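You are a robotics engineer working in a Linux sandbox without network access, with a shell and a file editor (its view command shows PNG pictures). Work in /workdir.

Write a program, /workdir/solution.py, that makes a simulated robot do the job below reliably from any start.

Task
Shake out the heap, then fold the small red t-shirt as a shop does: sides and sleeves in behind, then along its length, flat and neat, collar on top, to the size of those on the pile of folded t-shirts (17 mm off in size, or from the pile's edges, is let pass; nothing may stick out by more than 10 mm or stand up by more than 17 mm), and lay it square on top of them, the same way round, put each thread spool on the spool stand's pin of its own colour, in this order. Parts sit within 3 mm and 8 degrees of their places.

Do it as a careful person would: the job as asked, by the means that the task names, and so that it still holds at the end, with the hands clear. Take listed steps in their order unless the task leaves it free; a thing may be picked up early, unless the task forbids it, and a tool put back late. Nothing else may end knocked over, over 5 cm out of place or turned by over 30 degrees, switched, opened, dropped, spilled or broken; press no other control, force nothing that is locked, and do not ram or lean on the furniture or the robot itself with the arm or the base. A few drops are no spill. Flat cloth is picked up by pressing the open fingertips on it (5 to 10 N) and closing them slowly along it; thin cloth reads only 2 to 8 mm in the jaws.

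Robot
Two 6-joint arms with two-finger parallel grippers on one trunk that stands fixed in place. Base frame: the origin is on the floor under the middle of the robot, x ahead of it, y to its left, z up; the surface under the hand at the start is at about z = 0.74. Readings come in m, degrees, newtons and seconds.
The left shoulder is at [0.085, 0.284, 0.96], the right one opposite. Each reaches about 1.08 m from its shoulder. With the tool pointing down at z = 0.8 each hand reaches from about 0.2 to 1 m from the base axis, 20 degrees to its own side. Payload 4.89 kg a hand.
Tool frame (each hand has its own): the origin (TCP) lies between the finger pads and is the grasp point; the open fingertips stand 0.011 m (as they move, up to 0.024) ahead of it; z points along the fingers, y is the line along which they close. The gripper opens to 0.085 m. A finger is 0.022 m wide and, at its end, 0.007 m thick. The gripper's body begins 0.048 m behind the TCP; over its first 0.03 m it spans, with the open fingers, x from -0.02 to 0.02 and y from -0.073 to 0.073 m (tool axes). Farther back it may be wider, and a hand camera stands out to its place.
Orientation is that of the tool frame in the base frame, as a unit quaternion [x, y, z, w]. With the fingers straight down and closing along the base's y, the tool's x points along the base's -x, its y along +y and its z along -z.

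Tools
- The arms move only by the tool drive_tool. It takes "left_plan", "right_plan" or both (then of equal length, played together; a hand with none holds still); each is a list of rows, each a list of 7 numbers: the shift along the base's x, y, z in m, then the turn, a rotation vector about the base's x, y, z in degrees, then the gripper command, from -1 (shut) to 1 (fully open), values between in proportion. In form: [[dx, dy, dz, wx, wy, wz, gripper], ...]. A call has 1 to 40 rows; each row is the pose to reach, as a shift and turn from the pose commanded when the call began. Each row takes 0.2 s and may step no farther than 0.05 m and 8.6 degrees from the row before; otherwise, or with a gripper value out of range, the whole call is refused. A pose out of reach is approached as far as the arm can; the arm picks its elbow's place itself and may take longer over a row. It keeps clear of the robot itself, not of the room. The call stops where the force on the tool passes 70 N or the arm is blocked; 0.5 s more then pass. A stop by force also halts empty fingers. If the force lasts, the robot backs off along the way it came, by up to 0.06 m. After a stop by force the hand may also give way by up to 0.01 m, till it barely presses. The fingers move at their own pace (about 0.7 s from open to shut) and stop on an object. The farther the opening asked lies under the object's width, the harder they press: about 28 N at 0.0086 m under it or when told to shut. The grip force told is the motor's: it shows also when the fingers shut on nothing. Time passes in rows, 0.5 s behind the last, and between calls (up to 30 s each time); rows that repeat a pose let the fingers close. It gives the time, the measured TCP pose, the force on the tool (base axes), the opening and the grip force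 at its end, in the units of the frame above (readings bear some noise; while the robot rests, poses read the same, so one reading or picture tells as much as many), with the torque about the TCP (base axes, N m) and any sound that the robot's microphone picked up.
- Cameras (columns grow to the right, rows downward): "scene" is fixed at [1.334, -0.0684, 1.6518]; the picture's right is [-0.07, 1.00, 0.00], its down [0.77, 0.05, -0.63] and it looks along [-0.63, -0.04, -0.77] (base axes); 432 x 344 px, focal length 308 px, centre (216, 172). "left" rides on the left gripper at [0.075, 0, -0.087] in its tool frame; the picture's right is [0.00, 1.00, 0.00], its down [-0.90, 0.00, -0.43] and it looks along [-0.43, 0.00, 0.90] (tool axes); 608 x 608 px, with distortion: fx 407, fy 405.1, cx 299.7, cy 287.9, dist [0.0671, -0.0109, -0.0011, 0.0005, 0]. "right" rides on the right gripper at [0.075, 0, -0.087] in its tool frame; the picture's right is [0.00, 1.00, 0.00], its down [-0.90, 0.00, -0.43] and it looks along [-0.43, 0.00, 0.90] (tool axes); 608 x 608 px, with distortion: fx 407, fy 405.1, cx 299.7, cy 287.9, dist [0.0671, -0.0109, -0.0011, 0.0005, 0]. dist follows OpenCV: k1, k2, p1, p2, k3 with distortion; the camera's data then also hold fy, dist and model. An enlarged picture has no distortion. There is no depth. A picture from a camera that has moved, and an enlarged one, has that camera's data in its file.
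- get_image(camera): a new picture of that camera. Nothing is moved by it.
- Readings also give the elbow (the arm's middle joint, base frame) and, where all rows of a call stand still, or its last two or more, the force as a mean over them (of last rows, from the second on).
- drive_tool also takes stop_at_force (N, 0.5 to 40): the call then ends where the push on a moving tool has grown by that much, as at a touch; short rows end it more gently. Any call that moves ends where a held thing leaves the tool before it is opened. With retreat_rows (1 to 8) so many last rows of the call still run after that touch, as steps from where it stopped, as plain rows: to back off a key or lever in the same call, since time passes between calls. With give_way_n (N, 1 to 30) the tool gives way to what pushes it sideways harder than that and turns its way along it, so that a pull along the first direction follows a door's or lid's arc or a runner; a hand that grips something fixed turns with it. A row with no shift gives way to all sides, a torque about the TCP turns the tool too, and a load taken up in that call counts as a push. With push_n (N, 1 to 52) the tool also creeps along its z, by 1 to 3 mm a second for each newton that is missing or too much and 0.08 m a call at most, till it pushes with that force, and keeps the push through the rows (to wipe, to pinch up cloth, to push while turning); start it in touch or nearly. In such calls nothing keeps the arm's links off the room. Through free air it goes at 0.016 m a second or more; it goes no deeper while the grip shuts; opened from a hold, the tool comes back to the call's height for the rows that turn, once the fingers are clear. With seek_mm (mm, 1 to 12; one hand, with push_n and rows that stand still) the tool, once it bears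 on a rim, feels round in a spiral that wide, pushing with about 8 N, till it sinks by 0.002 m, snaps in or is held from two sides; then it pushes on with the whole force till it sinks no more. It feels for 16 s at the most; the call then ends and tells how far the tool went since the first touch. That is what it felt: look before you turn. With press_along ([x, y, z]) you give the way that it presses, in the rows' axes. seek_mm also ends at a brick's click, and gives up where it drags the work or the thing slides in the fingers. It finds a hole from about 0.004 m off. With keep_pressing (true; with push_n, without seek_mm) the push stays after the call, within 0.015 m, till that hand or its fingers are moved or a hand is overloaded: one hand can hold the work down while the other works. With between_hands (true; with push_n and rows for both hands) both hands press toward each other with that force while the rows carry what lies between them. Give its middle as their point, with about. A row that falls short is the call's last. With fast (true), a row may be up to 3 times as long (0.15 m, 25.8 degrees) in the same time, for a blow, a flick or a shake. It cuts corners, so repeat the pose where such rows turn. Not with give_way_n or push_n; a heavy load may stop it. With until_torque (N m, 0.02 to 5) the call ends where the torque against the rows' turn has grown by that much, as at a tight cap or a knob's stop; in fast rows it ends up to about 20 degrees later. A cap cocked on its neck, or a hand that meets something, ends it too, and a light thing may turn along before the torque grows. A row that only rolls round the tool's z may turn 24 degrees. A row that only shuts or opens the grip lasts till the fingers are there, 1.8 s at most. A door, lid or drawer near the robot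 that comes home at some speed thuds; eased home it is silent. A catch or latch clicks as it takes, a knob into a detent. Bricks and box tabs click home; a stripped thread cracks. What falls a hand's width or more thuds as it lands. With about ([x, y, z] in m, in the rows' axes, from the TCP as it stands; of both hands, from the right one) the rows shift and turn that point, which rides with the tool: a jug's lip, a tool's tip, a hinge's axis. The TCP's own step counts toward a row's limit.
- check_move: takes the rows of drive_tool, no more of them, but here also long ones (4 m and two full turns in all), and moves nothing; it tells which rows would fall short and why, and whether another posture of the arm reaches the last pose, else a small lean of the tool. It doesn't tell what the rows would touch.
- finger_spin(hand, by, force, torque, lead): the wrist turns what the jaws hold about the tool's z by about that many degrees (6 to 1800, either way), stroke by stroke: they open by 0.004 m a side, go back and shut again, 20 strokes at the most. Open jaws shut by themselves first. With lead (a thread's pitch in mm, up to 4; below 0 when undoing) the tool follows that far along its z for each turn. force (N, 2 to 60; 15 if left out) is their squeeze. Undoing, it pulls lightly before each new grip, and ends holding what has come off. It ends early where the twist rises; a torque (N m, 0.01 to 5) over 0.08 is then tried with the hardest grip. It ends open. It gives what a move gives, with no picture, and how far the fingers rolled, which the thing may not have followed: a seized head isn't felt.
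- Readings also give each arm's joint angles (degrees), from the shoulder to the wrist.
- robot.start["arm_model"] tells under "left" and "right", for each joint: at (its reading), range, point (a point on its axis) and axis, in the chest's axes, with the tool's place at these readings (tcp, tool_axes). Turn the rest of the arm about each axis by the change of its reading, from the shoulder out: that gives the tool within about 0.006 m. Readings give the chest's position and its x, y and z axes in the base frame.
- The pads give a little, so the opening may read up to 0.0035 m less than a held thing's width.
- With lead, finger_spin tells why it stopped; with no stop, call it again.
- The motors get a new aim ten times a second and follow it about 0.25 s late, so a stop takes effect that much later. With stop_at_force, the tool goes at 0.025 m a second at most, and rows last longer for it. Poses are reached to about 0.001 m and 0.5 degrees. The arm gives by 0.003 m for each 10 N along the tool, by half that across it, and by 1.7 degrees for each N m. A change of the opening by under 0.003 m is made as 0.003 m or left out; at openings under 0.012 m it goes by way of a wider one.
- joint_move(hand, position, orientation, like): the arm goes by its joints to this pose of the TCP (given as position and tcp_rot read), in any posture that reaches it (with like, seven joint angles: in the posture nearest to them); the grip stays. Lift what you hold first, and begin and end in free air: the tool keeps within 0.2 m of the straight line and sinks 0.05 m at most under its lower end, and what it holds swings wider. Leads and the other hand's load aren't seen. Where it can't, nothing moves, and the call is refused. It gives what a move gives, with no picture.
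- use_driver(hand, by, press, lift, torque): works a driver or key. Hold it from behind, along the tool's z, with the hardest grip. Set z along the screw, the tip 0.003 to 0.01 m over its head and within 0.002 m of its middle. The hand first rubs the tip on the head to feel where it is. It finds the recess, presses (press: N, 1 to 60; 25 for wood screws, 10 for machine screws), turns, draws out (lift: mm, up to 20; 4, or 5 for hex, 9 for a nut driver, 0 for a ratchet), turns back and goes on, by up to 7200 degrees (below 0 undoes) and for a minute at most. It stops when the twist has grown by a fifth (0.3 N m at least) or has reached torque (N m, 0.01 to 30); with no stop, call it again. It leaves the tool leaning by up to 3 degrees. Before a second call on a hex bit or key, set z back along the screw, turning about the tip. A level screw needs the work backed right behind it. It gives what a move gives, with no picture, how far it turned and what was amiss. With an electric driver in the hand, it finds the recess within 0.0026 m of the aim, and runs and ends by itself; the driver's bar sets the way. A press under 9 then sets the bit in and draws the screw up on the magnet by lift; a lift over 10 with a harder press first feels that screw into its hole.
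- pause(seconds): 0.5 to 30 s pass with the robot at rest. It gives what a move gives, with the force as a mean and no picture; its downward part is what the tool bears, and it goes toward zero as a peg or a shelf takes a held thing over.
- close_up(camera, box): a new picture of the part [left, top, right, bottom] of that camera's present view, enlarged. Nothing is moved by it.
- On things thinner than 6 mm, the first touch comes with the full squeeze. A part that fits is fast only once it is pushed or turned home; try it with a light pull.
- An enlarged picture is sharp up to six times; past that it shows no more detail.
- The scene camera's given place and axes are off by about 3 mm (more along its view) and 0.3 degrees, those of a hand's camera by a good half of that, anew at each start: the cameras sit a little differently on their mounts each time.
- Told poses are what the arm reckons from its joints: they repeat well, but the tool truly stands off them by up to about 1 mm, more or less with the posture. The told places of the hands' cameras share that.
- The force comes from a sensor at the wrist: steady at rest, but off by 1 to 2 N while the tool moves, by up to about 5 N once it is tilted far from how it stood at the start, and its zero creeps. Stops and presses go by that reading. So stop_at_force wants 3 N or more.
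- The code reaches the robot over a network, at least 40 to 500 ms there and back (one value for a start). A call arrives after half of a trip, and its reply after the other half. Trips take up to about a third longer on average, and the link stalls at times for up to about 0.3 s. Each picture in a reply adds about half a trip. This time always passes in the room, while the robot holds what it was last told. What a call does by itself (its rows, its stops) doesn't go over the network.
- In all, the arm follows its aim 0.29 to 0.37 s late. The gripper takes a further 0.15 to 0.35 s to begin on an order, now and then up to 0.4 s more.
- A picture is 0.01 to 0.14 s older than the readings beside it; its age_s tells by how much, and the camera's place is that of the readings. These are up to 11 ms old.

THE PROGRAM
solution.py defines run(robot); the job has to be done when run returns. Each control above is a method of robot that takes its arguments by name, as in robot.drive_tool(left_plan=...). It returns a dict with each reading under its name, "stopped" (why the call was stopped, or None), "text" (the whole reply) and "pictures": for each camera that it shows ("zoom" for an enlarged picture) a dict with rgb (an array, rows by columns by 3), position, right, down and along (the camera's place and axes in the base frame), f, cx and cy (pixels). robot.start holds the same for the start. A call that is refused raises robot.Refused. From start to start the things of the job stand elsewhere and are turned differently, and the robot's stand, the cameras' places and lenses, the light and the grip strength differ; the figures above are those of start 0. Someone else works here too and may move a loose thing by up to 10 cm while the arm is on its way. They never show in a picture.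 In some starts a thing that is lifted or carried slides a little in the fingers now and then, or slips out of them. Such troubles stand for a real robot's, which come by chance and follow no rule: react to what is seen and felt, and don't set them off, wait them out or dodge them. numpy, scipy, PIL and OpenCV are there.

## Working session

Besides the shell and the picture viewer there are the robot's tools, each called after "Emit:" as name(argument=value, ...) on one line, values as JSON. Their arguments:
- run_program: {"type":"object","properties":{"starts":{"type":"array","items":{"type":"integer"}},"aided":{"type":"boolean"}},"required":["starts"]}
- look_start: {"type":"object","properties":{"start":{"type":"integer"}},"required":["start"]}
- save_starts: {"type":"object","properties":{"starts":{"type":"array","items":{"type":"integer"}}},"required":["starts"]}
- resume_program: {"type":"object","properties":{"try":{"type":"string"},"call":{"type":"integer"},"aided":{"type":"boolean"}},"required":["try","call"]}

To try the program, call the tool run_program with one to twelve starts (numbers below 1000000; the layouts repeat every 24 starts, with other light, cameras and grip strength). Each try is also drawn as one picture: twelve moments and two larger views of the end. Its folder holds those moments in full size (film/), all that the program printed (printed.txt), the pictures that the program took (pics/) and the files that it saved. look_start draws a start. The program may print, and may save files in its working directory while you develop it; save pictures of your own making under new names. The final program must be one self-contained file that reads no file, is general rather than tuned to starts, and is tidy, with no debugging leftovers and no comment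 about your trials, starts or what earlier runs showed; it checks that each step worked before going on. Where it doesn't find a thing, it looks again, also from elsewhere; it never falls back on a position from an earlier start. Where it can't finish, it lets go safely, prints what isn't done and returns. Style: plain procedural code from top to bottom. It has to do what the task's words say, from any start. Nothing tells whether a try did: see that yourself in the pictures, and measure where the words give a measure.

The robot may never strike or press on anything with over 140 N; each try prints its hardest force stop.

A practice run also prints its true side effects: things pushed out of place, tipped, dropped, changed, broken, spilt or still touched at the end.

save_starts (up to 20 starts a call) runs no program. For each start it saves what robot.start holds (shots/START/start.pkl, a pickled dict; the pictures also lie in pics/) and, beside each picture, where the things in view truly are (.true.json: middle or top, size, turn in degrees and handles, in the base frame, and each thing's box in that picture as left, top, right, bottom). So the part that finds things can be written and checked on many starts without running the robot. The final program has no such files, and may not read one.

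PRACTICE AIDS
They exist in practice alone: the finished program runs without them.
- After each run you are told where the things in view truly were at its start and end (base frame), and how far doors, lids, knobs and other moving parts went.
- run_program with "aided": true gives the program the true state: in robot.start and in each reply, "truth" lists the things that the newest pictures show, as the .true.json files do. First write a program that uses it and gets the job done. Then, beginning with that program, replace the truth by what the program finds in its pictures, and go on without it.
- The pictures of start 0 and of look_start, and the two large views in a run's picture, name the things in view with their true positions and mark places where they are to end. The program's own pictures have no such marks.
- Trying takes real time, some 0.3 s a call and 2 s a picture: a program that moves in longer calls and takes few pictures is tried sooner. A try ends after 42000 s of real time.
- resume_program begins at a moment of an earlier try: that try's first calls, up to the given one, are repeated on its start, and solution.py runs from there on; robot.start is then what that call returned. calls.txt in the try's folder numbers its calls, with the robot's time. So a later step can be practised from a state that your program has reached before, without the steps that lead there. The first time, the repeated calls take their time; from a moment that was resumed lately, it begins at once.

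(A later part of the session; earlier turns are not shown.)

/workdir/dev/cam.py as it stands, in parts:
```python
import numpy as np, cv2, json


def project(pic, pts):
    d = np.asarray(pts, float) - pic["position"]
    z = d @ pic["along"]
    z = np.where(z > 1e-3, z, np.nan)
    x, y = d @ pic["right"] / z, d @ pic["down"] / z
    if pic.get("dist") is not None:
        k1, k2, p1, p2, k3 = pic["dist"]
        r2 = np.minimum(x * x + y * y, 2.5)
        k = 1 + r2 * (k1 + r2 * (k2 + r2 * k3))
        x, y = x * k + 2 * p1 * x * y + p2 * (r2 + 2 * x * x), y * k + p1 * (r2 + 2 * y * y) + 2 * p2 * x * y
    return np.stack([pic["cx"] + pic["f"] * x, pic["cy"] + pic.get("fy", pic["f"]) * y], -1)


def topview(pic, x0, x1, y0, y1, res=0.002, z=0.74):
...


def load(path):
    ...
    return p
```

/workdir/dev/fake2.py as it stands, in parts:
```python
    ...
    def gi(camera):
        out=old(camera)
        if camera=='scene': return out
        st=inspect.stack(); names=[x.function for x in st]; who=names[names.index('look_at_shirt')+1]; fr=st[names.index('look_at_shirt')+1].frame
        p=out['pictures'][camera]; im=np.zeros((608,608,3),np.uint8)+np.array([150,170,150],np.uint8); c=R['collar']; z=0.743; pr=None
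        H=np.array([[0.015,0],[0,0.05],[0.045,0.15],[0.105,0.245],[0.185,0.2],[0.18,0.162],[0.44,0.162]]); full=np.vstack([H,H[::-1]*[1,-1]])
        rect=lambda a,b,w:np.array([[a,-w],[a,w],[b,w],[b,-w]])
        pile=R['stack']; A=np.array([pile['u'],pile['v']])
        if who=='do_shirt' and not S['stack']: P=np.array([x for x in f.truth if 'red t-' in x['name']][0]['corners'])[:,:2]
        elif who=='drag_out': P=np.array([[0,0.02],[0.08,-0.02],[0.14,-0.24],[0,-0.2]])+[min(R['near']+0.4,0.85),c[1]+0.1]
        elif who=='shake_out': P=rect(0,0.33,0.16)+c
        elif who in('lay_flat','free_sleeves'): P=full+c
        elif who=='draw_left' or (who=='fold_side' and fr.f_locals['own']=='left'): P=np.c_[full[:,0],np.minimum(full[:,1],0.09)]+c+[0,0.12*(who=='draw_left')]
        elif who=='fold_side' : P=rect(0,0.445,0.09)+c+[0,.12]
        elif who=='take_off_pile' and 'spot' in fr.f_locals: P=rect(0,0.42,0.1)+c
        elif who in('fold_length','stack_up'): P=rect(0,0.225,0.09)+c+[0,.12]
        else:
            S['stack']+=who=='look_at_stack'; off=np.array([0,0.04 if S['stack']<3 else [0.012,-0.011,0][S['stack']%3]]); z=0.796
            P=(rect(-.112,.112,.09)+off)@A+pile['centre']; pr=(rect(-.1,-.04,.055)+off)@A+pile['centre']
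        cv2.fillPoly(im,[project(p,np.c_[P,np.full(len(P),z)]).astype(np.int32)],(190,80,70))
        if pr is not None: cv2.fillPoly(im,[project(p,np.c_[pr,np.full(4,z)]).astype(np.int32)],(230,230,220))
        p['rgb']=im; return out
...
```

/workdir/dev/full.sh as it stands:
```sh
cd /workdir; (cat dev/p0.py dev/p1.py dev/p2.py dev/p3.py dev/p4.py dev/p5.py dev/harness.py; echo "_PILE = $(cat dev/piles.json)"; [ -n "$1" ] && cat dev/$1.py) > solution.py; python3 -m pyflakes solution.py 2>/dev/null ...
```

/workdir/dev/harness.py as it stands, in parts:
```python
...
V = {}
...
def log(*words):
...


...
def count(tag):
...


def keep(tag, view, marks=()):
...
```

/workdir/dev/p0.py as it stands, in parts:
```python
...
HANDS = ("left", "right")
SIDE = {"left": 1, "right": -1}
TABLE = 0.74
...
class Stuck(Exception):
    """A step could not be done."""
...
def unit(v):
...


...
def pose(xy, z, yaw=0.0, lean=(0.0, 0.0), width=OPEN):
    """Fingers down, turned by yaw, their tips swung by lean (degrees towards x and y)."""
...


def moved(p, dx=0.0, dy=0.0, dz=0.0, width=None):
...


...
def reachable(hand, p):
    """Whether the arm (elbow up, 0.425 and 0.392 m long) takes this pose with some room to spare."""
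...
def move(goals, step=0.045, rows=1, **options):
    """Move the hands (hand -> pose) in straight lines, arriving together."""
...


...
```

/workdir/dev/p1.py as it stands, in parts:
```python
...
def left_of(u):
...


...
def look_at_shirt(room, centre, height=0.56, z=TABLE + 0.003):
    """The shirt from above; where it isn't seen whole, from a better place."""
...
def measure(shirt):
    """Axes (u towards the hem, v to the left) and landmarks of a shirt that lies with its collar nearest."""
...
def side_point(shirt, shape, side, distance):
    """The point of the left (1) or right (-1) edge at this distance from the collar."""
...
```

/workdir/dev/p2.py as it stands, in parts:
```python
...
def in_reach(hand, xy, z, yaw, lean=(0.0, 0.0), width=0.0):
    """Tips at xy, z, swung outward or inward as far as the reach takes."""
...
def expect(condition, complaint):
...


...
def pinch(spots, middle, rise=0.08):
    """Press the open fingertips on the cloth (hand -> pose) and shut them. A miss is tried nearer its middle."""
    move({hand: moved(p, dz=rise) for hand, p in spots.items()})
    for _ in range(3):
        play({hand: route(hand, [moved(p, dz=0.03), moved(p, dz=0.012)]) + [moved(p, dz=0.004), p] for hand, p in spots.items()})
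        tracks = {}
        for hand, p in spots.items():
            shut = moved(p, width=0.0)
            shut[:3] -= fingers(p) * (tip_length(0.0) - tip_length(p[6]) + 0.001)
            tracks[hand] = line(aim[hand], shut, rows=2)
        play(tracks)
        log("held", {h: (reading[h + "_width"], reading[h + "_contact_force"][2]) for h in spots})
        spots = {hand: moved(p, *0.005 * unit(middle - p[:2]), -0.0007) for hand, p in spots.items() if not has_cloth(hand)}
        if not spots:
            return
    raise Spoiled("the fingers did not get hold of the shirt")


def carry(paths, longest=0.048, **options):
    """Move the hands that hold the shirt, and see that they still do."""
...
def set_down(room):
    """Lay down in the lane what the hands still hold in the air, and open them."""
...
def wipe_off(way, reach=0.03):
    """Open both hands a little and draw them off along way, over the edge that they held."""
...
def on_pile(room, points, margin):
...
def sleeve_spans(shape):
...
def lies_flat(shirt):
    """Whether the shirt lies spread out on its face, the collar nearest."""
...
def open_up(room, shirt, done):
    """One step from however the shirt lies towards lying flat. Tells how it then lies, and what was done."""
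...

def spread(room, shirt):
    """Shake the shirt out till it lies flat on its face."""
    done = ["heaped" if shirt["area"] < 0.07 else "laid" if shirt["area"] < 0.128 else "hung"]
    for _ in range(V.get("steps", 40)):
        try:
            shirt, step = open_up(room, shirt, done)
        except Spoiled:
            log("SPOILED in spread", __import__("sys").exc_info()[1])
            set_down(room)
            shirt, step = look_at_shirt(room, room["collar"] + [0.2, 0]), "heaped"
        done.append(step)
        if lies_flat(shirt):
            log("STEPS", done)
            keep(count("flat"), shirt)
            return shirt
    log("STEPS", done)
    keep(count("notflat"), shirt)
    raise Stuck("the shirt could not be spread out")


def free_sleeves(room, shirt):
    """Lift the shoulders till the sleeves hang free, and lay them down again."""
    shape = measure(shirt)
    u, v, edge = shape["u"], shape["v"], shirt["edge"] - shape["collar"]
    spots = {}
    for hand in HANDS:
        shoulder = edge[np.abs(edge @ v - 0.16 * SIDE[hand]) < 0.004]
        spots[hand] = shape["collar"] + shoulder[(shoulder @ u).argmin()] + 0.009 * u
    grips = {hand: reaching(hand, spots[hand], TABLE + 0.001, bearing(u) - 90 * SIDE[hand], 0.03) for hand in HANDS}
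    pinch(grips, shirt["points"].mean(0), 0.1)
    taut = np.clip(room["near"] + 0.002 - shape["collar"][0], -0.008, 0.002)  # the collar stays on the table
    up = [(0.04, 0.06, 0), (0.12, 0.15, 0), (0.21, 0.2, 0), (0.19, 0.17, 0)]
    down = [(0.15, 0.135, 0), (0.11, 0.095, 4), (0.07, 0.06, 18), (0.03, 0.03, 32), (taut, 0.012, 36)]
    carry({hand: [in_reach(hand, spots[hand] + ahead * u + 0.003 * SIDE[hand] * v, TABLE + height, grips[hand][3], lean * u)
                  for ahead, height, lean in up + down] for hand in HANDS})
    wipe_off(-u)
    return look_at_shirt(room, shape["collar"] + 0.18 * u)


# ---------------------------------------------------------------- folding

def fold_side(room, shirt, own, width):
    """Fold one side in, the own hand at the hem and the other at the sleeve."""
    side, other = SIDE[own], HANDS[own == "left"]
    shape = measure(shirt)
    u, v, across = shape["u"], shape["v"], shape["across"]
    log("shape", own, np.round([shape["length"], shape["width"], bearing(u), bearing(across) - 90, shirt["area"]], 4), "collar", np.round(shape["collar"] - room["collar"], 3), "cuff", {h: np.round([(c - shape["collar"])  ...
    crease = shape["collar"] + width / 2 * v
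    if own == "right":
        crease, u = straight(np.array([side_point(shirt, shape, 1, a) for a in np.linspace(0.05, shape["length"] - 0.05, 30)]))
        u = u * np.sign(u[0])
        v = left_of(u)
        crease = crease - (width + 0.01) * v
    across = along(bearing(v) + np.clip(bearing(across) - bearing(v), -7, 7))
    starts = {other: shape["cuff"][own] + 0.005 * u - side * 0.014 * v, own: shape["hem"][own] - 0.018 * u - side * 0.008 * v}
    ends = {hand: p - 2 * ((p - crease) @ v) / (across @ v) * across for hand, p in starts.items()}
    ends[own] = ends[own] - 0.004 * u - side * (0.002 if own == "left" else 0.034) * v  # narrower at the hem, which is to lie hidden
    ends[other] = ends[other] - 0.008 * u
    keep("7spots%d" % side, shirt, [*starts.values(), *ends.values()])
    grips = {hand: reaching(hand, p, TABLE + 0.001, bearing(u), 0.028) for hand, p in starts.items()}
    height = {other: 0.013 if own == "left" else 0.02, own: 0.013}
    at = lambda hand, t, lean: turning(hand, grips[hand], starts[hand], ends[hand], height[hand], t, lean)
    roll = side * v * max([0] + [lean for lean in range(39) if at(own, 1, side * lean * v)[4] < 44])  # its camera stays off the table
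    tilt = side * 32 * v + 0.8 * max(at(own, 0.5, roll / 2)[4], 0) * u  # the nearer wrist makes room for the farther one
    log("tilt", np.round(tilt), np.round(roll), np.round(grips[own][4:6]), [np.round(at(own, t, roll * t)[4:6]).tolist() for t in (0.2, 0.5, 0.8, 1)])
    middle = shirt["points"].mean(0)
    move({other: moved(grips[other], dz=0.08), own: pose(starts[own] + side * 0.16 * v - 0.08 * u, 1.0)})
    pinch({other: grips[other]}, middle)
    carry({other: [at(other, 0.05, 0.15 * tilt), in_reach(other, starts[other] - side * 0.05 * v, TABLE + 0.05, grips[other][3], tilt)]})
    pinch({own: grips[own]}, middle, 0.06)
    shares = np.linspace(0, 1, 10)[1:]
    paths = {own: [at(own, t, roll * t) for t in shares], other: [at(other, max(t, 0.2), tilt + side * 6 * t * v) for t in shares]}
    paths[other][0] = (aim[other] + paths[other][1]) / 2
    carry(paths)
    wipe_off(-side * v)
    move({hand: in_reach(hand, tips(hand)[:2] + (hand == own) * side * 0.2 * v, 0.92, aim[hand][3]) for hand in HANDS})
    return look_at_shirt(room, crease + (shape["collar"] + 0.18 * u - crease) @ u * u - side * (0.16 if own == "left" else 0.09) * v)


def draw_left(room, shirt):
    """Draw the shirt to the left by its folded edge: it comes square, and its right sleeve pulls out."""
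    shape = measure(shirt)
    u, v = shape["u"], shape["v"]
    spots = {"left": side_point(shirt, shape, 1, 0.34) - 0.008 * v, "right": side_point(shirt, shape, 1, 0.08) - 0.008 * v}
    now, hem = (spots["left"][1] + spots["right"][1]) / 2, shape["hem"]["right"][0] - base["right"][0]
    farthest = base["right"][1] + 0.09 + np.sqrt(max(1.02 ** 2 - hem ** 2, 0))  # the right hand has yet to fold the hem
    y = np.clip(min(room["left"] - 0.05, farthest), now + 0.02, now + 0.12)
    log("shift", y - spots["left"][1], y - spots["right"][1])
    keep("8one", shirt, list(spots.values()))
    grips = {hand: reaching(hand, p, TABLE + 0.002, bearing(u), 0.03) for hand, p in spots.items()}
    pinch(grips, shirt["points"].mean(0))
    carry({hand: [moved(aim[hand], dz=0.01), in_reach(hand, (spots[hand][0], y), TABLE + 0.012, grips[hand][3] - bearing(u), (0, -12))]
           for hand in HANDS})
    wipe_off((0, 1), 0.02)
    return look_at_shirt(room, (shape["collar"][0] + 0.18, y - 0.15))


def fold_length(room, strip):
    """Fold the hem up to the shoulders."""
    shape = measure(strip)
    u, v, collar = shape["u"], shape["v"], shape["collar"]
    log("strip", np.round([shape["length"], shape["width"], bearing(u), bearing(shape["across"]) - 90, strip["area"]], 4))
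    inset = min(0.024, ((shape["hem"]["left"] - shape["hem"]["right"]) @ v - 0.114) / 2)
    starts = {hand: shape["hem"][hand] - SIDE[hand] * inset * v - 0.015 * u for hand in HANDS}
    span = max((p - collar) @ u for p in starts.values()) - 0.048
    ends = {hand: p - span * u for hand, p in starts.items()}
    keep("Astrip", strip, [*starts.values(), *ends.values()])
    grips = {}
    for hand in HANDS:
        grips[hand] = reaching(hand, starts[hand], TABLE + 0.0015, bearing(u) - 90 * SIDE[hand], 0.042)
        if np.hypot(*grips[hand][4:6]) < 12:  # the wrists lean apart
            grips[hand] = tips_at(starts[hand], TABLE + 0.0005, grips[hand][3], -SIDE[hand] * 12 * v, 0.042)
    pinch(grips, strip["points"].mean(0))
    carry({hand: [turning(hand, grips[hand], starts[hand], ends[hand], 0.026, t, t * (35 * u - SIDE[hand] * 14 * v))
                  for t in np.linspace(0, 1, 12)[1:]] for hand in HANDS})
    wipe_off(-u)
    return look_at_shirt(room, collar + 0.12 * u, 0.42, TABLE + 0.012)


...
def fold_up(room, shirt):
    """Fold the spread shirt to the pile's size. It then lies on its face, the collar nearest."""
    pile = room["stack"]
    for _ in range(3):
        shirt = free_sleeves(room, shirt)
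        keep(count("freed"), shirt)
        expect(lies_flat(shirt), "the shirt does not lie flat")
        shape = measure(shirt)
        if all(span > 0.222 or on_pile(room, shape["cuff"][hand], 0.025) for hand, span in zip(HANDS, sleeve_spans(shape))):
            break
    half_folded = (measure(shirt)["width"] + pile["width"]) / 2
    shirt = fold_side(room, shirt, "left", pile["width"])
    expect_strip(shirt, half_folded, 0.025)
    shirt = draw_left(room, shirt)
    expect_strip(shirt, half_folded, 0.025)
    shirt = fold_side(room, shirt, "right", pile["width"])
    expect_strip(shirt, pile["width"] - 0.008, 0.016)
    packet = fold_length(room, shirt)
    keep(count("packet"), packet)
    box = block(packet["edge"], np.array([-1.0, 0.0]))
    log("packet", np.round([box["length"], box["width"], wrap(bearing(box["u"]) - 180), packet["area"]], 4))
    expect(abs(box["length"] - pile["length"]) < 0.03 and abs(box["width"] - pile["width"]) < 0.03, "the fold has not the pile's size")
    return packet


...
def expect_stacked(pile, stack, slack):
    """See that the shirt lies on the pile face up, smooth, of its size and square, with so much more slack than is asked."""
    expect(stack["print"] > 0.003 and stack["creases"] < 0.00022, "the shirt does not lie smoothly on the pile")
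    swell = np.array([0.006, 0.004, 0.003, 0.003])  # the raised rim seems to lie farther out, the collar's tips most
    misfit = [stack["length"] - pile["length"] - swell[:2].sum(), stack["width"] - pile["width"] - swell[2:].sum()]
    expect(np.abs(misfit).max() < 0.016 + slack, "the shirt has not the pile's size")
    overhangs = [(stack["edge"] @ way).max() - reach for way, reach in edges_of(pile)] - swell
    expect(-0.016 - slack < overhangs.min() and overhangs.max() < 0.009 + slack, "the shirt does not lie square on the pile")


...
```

View /workdir/view/m.png

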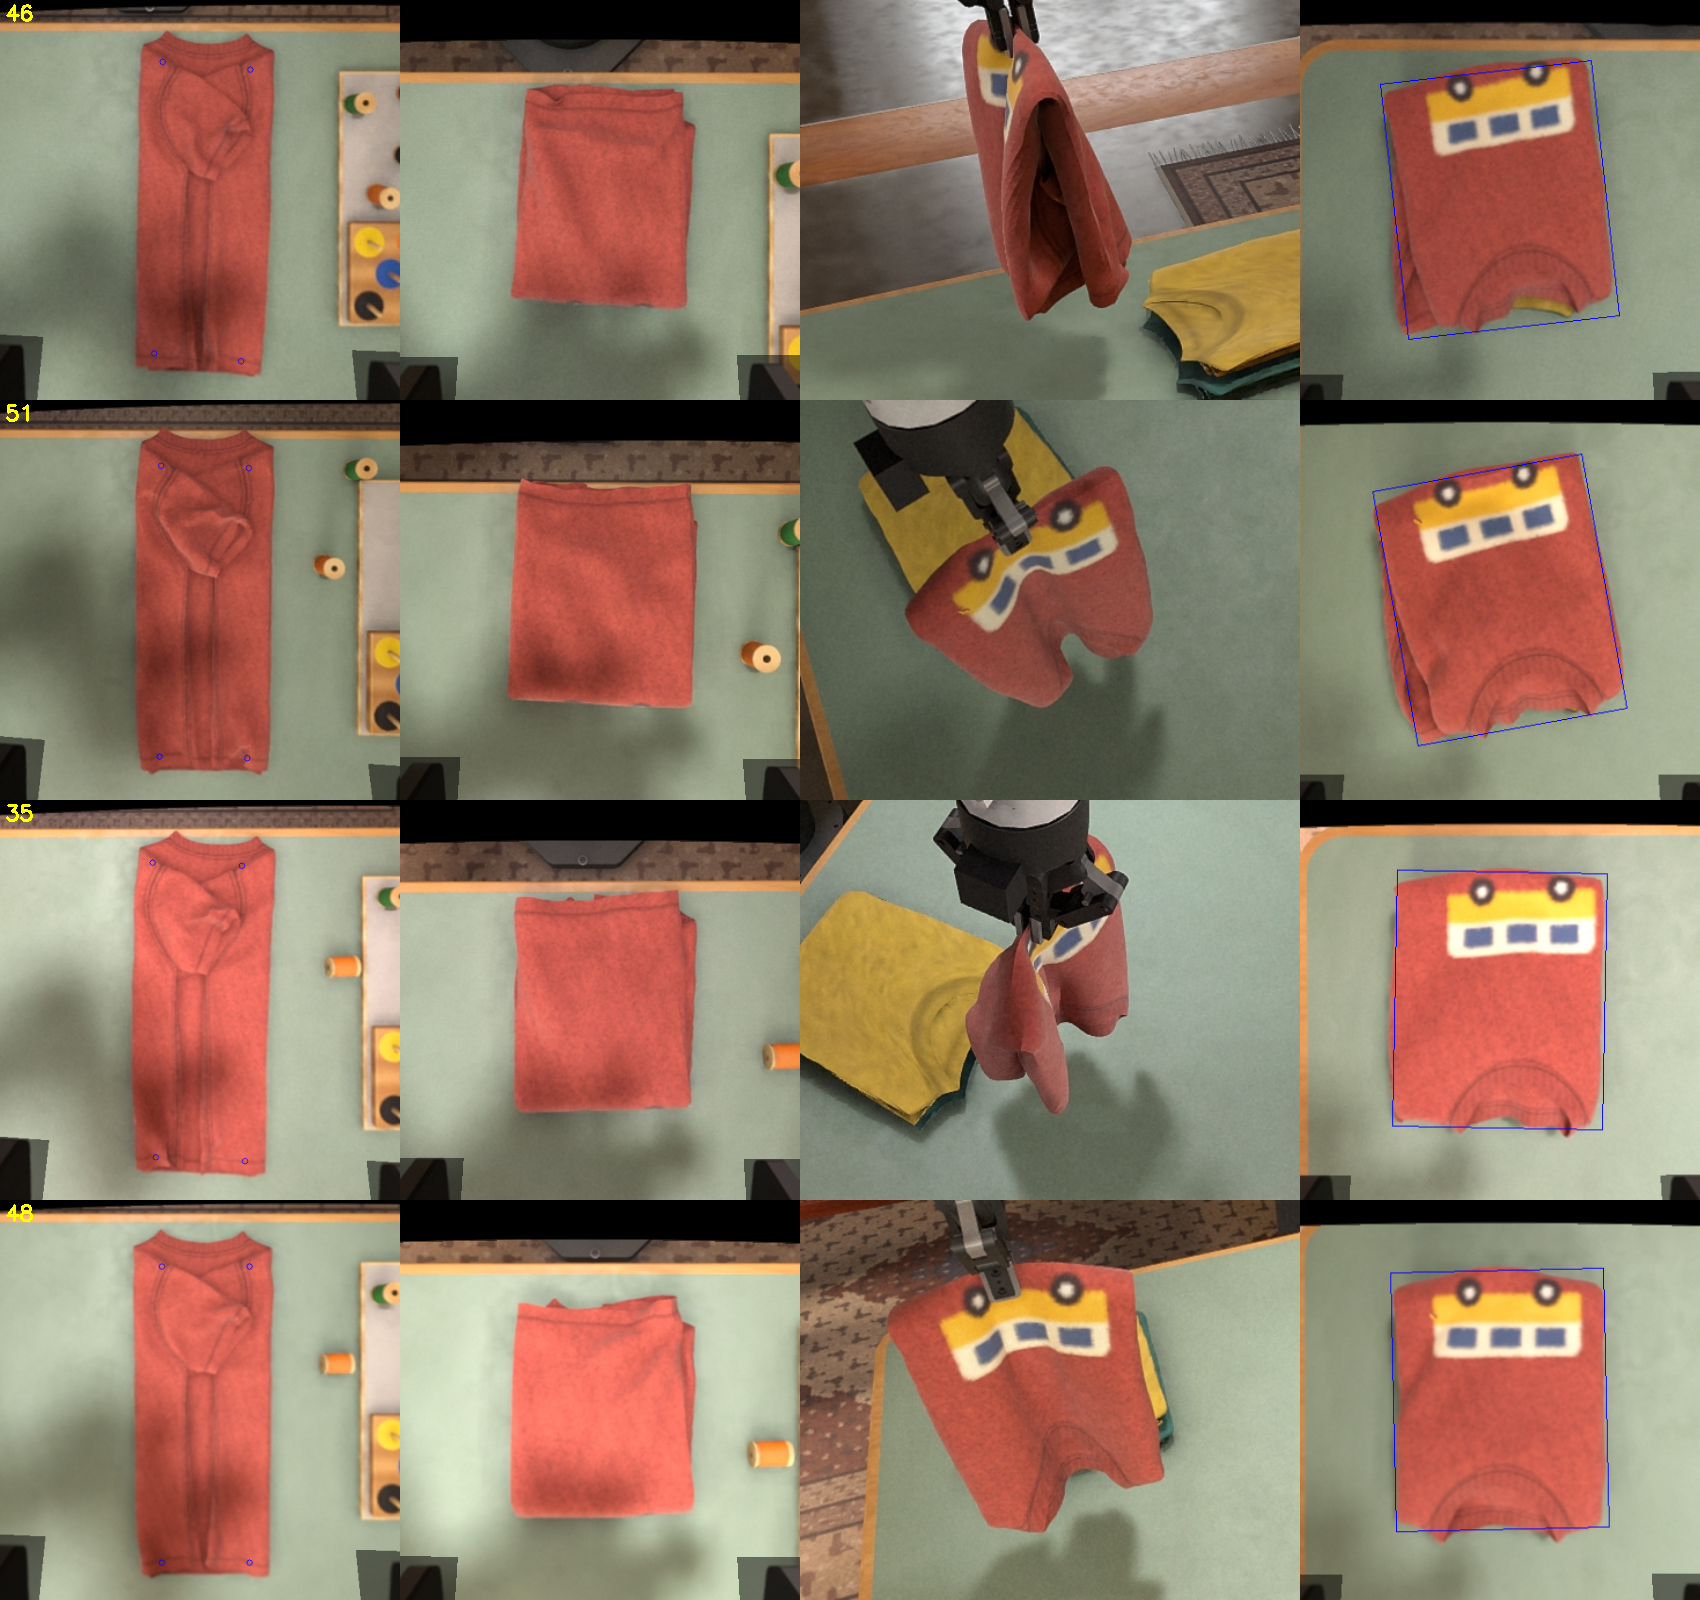

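```bash
cd /workdir && for d in runs/024_*; do echo $d; grep -h "^flat?" $d/log.txt | cut -c7- | tr -s ' ' | tr '\n' ' '; echo; done; python3 dev/grid.py 024 's*flat,s*freed' 5 340 0.85 42,46
```

```text
runs/024_start28
[0.143 0.442 0.324 3.2 0.694 0.238 0.201] [0.146 0.438 0.327 3.658 1.508 0.24 0.208] [0.148 0.437 0.327 3.725 4.166 0.238 0.246] 
runs/024_start30
[ 0.142 0.441 0.325 4.114 -0.993 0.245 0.206] [0.146 0.439 0.326 4.18 1.151 0.246 0.225] 
runs/024_start31
[0.143 0.44 0.322 3.219 2.588 0.243 0.219] [0.146 0.435 0.325 2.494 1.549 0.235 0.242] 
runs/024_start35
[ 0.144 0.443 0.322 0.486 -0. 0.236 0.213] [0.149 0.443 0.325 0.795 0. 0.248 0.238] 
runs/024_start37
[ 0.142 0.444 0.325 -3.691 -2.106 0.183 0.232] [ 0.145 0.439 0.326 -4.436 -2.179 0.214 0.252] [ 0.15 0.441 0.327 -4.919 -5.483 0.245 0.256] 
runs/024_start42
[ 0.14 0.44 0.322 0.03 -2.246 0.209 0.203] [0.148 0.438 0.325 0.258 0.551 0.219 0.237] [0.146 0.434 0.325 0.608 0.581 0.233 0.253] [ 0.142 0.444 0.323 -0.002 0. 0.201 0.205] [ 0.149 0.436 0.325 -0. -0. 0.246 0.254] 
runs/024_start43
[0.14 0.445 0.323 4.834 1.384 0.243 0.195] [0.145 0.44 0.325 5.07 3.073 0.246 0.21 ] 
runs/024_start44
[0.143 0.443 0.326 4.57 1.32 0.227 0.213] [0.146 0.44 0.327 4.553 2.045 0.226 0.215] 
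runs/024_start46
[0.144 0.443 0.323 2.606 0.939 0.226 0.208] [0.15 0.44 0.325 2.764 2.663 0.231 0.254] [ 0.137 0.461 0.251 -7.766 32.969 0.131 0.243] [ 0.133 0.421 0.319 0.619 -1.445 0.204 0.206] [0.139 0.441 0.321 1.408 1.343 0.2 0.196] [0.139 0.432 0.32 0.52 0.415 0.2 0.244] [ 0.137 0.442 0.318 -0.322 -1.313 0.2 0.201] [ 0.14 0.433 0.32 -1.409 -2.098 0.2 0.245] [ 0.138 0.442 0.318 0.194 -1.446 0.199 0.197] [ 0.147 0.438 0.32 -1.186 -2.151 0.246 0.237] 
runs/024_start47
[0.146 0.442 0.327 3.887 0.004 0.247 0.205] [0.148 0.44 0.328 3.046 0.478 0.245 0.211] 
runs/024_start48
[ 0.145 0.445 0.322 0.611 -0.367 0.242 0.209] [ 0.15 0.444 0.327 0.278 -0.556 0.24 0.256] 
runs/024_start51
[ 0.146 0.448 0.322 0.275 -1.931 0.245 0.218] [ 0.151 0.44 0.325 0.516 -1.413 0.249 0.254] 
```

View /workdir/view/m.png

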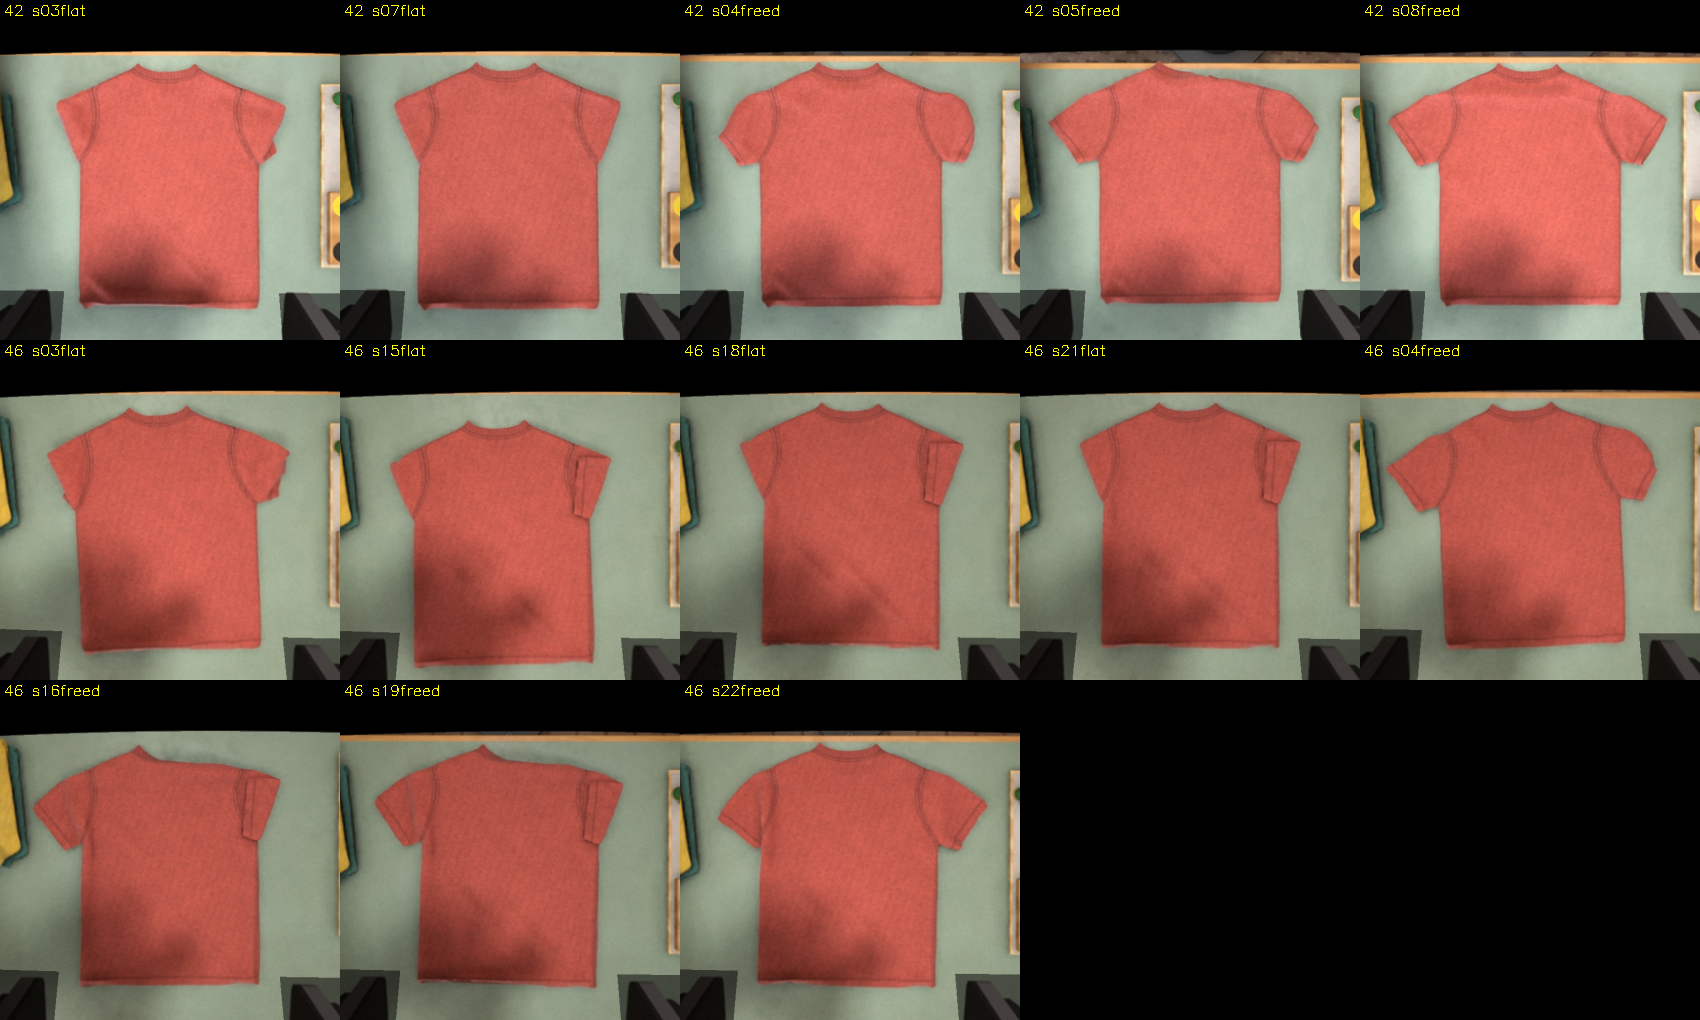

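```bash
cd /workdir && cp dev/p2.py dev/old6_p2.py && python3 - <<'E'
def sub(f,a,b,n=1):
    s=open(f).read(); assert s.count(a)==n,(f,a,s.count(a)); open(f,'w').write(s.replace(a,b))
P='dev/p2.py'
s=open(P).read()
i=s.index('def spread('); j=s.index('def free_sleeves('); k=s.index('# ---------------------------------------------------------------- folding')
new='''def sleeves_out(room, shirt):
    """Whether both sleeves lie at their full length, as far as the pile lets them."""
    shape = measure(shirt)
    return all(span > 0.222 or on_pile(room, shape["cuff"][hand], 0.025) for hand, span in zip(HANDS, sleeve_spans(shape)))


def spread(room, shirt):
    """Shake the shirt out till it lies flat on its face, with its sleeves out."""
    done = ["heaped" if shirt["area"] < 0.07 else "laid" if shirt["area"] < 0.128 else "hung"]
    for _ in range(V.get("steps", 40)):
        try:
            shirt, step = (free_sleeves(room, shirt), "freed") if lies_flat(shirt) else open_up(room, shirt, done)
        except Spoiled:
            log("SPOILED in spread", __import__("sys").exc_info()[1])
            set_down(room)
            shirt, step = look_at_shirt(room, room["collar"] + [0.2, 0]), "heaped"
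        done.append(step)
        keep(count(step), shirt)
        if step == "freed" and lies_flat(shirt) and (sleeves_out(room, shirt) or done[-3:] == ["freed"] * 3):
            log("STEPS", done)
            return shirt
    log("STEPS", done)
    raise Stuck("the shirt could not be spread out")


'''
open(P,'w').write(s[:i]+s[j:k]+new+s[k:])
sub(P,'''    for _ in range(3):
        shirt = free_sleeves(room, shirt)
        keep(count("freed"), shirt)
        expect(lies_flat(shirt), "the shirt does not lie flat")
        shape = measure(shirt)
        if all(span > 0.222 or on_pile(room, shape["cuff"][hand], 0.025) for hand, span in zip(HANDS, sleeve_spans(shape))):
            break
    half_folded = (measure(shirt)["width"] + pile["width"]) / 2
''','''    half_folded = (measure(shirt)["width"] + pile["width"] - 0.018) / 2
''')
sub(P,'pile["width"] - 0.008, 0.016)','pile["width"] - 0.018, 0.018)')
sub(P,'0.16 * SIDE[hand]) < 0.004','0.151 * SIDE[hand]) < 0.004')
sub(P,'+ width / 2 * v','+ (width / 2 + 0.005) * v')
sub(P,'(width + 0.01) * v','(width + 0.014) * v')
sub(P,'''(0.002 if own == "left" else 0.034) * v  # narrower at the hem, which is to lie hidden''','''(0.014 if own == "left" else 0.076) * v  # deep flaps at the hem stay shut''')
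sub(P,'''    u, v, collar = shape["u"], shape["v"], shape["collar"]
    log("strip"''','''    shoulders, hem = (sum(side_point(strip, shape, side, a) for side in (1, -1)) for a in (0.06, shape["length"] - 0.03))
    u, collar = unit(hem - shoulders), shape["collar"]
    v = left_of(u)
    log("strip"''')
sub(P,'@ v - 0.114) / 2)','@ v - 0.102) / 2)')
sub(P,'stack["creases"] < 0.00022','stack["creases"] < 0.00007 + 0.01 * slack')
E
cat > dev/quick.py <<'E'

V.update(steps=9, attempts=1)
put_spools = lambda room: None
E
sh dev/full.sh quick; CL=1 python3 dev/fake2.py 3 9 20 13 | cut -c1-330; grep -E "inserted|sought|colour|lying" runs/024_start35/log.txt | cut -c1-120
```

```text
Not done: the red shirt folded on the pile, the spools on their pins (a side of the shirt is folded badly).
3 ok 145.5 ['SPOILED a side of the shirt is folded ba']
   near 0.53 shake_out 31 w2-w3 L638 r0 | fold_sideleft 40 w2-w3 L816 r4 | draw_left 16 w2-w3 L833 r12 | fold_sideright 5 w3-w2 L816 r6
Not done: the red shirt folded on the pile, the spools on their pins (a side of the shirt is folded badly).
9 ok 138.7 ['SPOILED a side of the shirt is folded ba']
   near 0.33 draw_left 53 w2-w3 L837 r0 | fold_sideright 74 w3-w2 L809 r17
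Not done: the red shirt folded on the pile, the spools on their pins (a side of the shirt is folded badly).
20 ok 142.5 ['SPOILED a side of the shirt is folded ba']
   near 0.23 free_sleeves 50 w3-upper L751 r18 | draw_left 70 w2-w2 L836 r1 | fold_sideright 27 w2-upper L809 r19
Not done: the red shirt folded on the pile, the spools on their pins (a side of the shirt is folded badly).
13 ok 137.3 ['SPOILED a side of the shirt is folded ba']
   near 0.43 shake_out 24 w3-w3 L636 r1 | fold_sideleft 55 w2-w3 L809 r8 | draw_left -4 w2-w3 L837 r1 | fold_sideright 64 w3-w2 L816 r6
colour purple [ 0.51 -0.59] [(np.float64(0.03), 'purple'), (np.float64(0.7), 'red')] grip [0. 0. 0.]
inserted to 0.7783
colour black [0.12 0.1 ] [(np.float64(0.04), 'black'), (np.float64(0.28), 'blue')] grip [0. 0. 0.]
inserted to 0.7779
colour yellow [0.27 1.5 ] [(np.float64(0.0), 'yellow'), (np.float64(0.69), 'orange')] grip [0. 0. 0.]
inserted to 0.778
colour red [1.33 0.19] [(np.float64(0.03), 'red'), (np.float64(0.94), 'orange')] grip [0. 0. 0.]
colour green [-0.54  0.67] [(np.float64(0.01), 'green'), (np.float64(0.7), 'yellow')] grip [0. 0. 0.]
inserted to 0.778
colour blue [-0.38 -0.48] [(np.float64(0.01), 'blue'), (np.float64(0.68), 'purple')] grip [0. 0. 0.]
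inserted to 0.7777
lying 0.78 (array([0.65594315, 0.22538218]), 90)
lying again 0.81 (array([0.628     , 0.04625098]), 57) [0.628      0.04525098] 56.59605787402247
colour orange [0.75 1.02] [(np.float64(0.02), 'orange'), (np.float64(0.54), 'yellow')] grip [0. 0. 0.]
inserted to 0.788
lying 0.72 (array([0.71655994, 0.28463841]), 78)
lying 0.71 (array([0.71659184, 0.28393028]), 78)
lying 0.74 (array([0.7180449 , 0.28369724]), 78)
lying again 0.81 (array([0.628     , 0.04525098]), 57) [0.628      0.04525098] 56.59605787402247
colour red [1.21 0.2 ] [(np.float64(0.05), 'red'), (np.float64(0.83), 'orange')] grip [0. 0. 0.]
inserted to 0.7871
```

```bash
cd /workdir && python3 - <<'E'
def sub(f,a,b,n=1):
    s=open(f).read(); assert s.count(a)==n,(f,a,s.count(a)); open(f,'w').write(s.replace(a,b))
P='dev/p2.py'
sub(P,'base["right"][1] + 0.09 + np.sqrt','base["right"][1] + 0.08 + np.sqrt')
sub(P,'0.8 * max(at(own, 0.5, roll / 2)[4], 0) * u','1.5 * max(at(own, 0.5, roll / 2)[4] - 10, 0) * u')
sub('dev/fake2.py',"P=rect(0,0.445,0.09)+c+[0,.12]","P=np.array([[0,-.09],[0,.09],[.445,.072],[.445,-.072]])+c+[0,.12]")
E
sh dev/full.sh quick; for s in 3 0 8 11 13 20; do CL=1 python3 dev/fake2.py $s | tail -1 | cut -c1-330; grep -E "tilt" /tmp/fake/log.txt | head -2; done
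```

```text
   near 0.53 shake_out 31 w2-w3 L638 r0 | fold_sideleft 45 w2-w3 L816 r4 | draw_left 16 w2-w3 L833 r12 | fold_sideright 15 w3-w2 L816 r6 | fold_length 45 w3-w3 L860 r3
tilt [26. 32.] [-0. 33.] [16.  0.] [[19.0, 4.0], [27.0, 8.0], [37.0, 11.0], [44.0, 11.0]]
tilt [ 35. -32.] [  0. -38.] [18.  0.] [[22.0, -5.0], [34.0, -8.0], [48.0, -7.0], [0.0, -38.0]]
   near 0.48 shake_out 77 w3-w3 L636 r1 | fold_sideleft 52 w2-w3 L816 r5 | draw_left 15 w2-w3 L837 r0 | fold_sideright 10 w3-w2 L816 r8 | fold_length 45 w3-w3 L860 r3
tilt [21. 32.] [-0. 38.] [12.  0.] [[15.0, 5.0], [24.0, 10.0], [34.0, 13.0], [42.0, 14.0]]
tilt [ 15. -32.] [  0. -38.] [6. 0.] [[10.0, -6.0], [20.0, -12.0], [31.0, -15.0], [38.0, -18.0]]
   near 0.48 shake_out 0 w3-w3 L636 r1 | fold_sideleft 53 w2-w3 L816 r5 | draw_left 14 w2-w3 L837 r0 | fold_sideright 11 w3-w2 L816 r8 | fold_length 45 w3-w3 L860 r3
tilt [22. 32.] [-0. 38.] [12.  0.] [[16.0, 5.0], [25.0, 10.0], [36.0, 12.0], [43.0, 13.0]]
tilt [ 13. -32.] [  0. -38.] [4. 0.] [[8.0, -6.0], [19.0, -12.0], [29.0, -16.0], [37.0, -18.0]]
   near 0.48 shake_out 23 w2-w3 L636 r1 | fold_sideleft 53 w2-w3 L816 r6 | draw_left 10 w2-w3 L837 r0 | fold_sideright 16 w3-w2 L816 r8 | fold_length 45 w3-w3 L860 r3
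tilt [14. 32.] [-0. 38.] [8. 0.] [[10.0, 6.0], [20.0, 12.0], [29.0, 17.0], [35.0, 20.0]]
tilt [ 20. -32.] [  0. -35.] [8. 0.] [[13.0, -4.0], [23.0, -8.0], [35.0, -9.0], [43.0, -10.0]]
   near 0.43 shake_out 24 w3-w3 L636 r1 | fold_sideleft 55 w2-w3 L809 r8 | draw_left -1 w2-w3 L837 r1 | fold_sideright 64 w3-w2 L816 r6 | fold_length 45 w3-w3 L860 r3
tilt [-0. 32.] [-0. 38.] [0. 0.] [[-0.0, 8.0], [1.0, 19.0], [8.0, 27.0], [13.0, 33.0]]
tilt [ 21. -32.] [  0. -31.] [8. 0.] [[13.0, -2.0], [24.0, -3.0], [36.0, -0.0], [44.0, 2.0]]
   near 0.23 free_sleeves 50 w3-upper L751 r18 | draw_left 70 w2-w2 L836 r1 | fold_sideright 30 w2-upper L809 r19 | fold_length 37 w3-w3 L860 r3
tilt [19. 32.] [ 0. 38.] [ 8. -0.] [[12.0, 2.0], [23.0, 1.0], [34.0, -2.0], [41.0, -5.0]]
tilt [ -0. -32.] [ -0. -38.] [ 0. -0.] [[-0.0, -8.0], [-0.0, -19.0], [-0.0, -30.0], [-0.0, -38.0]]
```

```bash
cd /workdir && python3 - <<'E'
P='dev/p2.py'
s=open(P).read()
i=s.index('    roll = side * v * max('); j=s.index('    wipe_off(-side * v)')
s=s[:i]+'''    shares = np.linspace(0, 1, 10)[1:]
    for roll in range(38, -1, -2):  # the hand turns over with the cloth, as far as its reach and its camera let it
        paths = {own: [at(own, t, side * roll * t * v) for t in shares]}
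        if paths[own][-1][4] < 44 and reachable(own, paths[own][-1]):
            break
    tilts = [side * (32 + 6 * t) * v + 0.8 * max(p[4] - 5, 0) * u for t, p in zip(shares, paths[own])]  # room for the other wrist
    paths[other] = [at(other, max(t, 0.2), tilt) for t, tilt in zip(shares, tilts)]
    log("tilt", roll, np.round(tilts[0]), np.round(tilts[-1]), [np.round(p[4:6]).tolist() for p in paths[own][::4]])
    middle = shirt["points"].mean(0)
    move({other: moved(grips[other], dz=0.08), own: pose(starts[own] + side * 0.16 * v - 0.08 * u, 1.0)})
    pinch({other: grips[other]}, middle)
    raised = in_reach(other, starts[other] - side * 0.05 * v, TABLE + 0.05, grips[other][3], tilts[0])
    carry({other: [at(other, 0.05, 0.15 * tilts[0]), raised]})
    pinch({own: grips[own]}, middle, 0.06)
    paths[other][0] = (raised + paths[other][1]) / 2
    carry(paths)
'''+s[j:]
open(P,'w').write(s)
E
sh dev/full.sh quick; for s in 3 0 8 11 13 20 15; do CL=1 python3 dev/fake2.py $s | tail -1 | cut -c1-330; grep -E "tilt" /tmp/fake/log.txt | head -2; done
```

```text
   near 0.53 shake_out 31 w2-w3 L638 r0 | fold_sideleft 37 w2-w3 L820 r3 | draw_left 16 w2-w3 L837 r12 | fold_sideright 41 w3-w2 L820 r4 | fold_length 45 w3-w3 L864 r3
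tilt 32 [10. 33.] [30. 38.] [[18.0, 2.0], [29.0, 8.0], [43.0, 11.0]]
tilt 20 [ 11. -33.] [ 31. -38.] [[19.0, -1.0], [31.0, -0.0], [44.0, 4.0]]
   near 0.48 shake_out 77 w3-w3 L636 r1 | fold_sideleft 47 w2-w3 L820 r4 | draw_left 15 w2-w3 L841 r0 | fold_sideright 28 w3-w2 L820 r8 | fold_length 45 w3-w3 L864 r3
tilt 38 [ 6. 33.] [29. 38.] [[13.0, 3.0], [26.0, 11.0], [42.0, 14.0]]
tilt 38 [  2. -33.] [ 26. -38.] [[7.0, -4.0], [22.0, -13.0], [38.0, -18.0]]
   near 0.48 shake_out 0 w3-w3 L636 r1 | fold_sideleft 47 w2-w3 L820 r3 | draw_left 14 w2-w3 L841 r0 | fold_sideright 32 w3-w2 L820 r8 | fold_length 45 w3-w3 L864 r3
tilt 38 [ 7. 33.] [31. 38.] [[13.0, 3.0], [27.0, 10.0], [43.0, 13.0]]
tilt 38 [  1. -33.] [ 25. -38.] [[6.0, -3.0], [20.0, -13.0], [36.0, -19.0]]
   near 0.48 shake_out 23 w2-w3 L636 r1 | fold_sideleft 56 w2-w3 L820 r5 | draw_left 10 w2-w3 L841 r0 | fold_sideright 27 w3-w2 L820 r8 | fold_length 45 w3-w3 L864 r3
tilt 38 [ 2. 33.] [24. 38.] [[8.0, 4.0], [21.0, 13.0], [35.0, 20.0]]
tilt 36 [  5. -33.] [ 31. -38.] [[11.0, -3.0], [26.0, -9.0], [44.0, -10.0]]
   near 0.43 shake_out 24 w3-w3 L636 r1 | fold_sideleft 55 w2-w3 L814 r8 | draw_left -1 w2-w3 L841 r1 | fold_sideright 67 w3-w2 L820 r5 | fold_length 45 w3-w3 L864 r3
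tilt 38 [-0. 33.] [ 6. 38.] [[-0.0, 4.0], [2.0, 20.0], [13.0, 33.0]]
tilt 30 [  4. -33.] [ 31. -38.] [[11.0, -1.0], [26.0, -2.0], [43.0, 2.0]]
   near 0.23 free_sleeves 50 w3-upper L751 r18 | draw_left 70 w2-w2 L840 r1 | fold_sideright 30 w2-upper L814 r19 | fold_length 37 w3-w3 L864 r3
tilt 38 [ 4. 33.] [29. 38.] [[10.0, 2.0], [25.0, 0.0], [41.0, -5.0]]
tilt 38 [  0. -33.] [  0. -38.] [[0.0, -4.0], [0.0, -21.0], [0.0, -38.0]]
   near 0.48 shake_out 77 w3-w3 L636 r1 | fold_sideleft 47 w2-w3 L820 r4 | draw_left 15 w2-w3 L841 r0 | fold_sideright 28 w3-w2 L820 r8 | fold_length 45 w3-w3 L864 r3
tilt 38 [ 6. 33.] [29. 38.] [[13.0, 3.0], [26.0, 11.0], [42.0, 14.0]]
tilt 38 [  2. -33.] [ 26. -38.] [[7.0, -4.0], [22.0, -13.0], [38.0, -18.0]]
```

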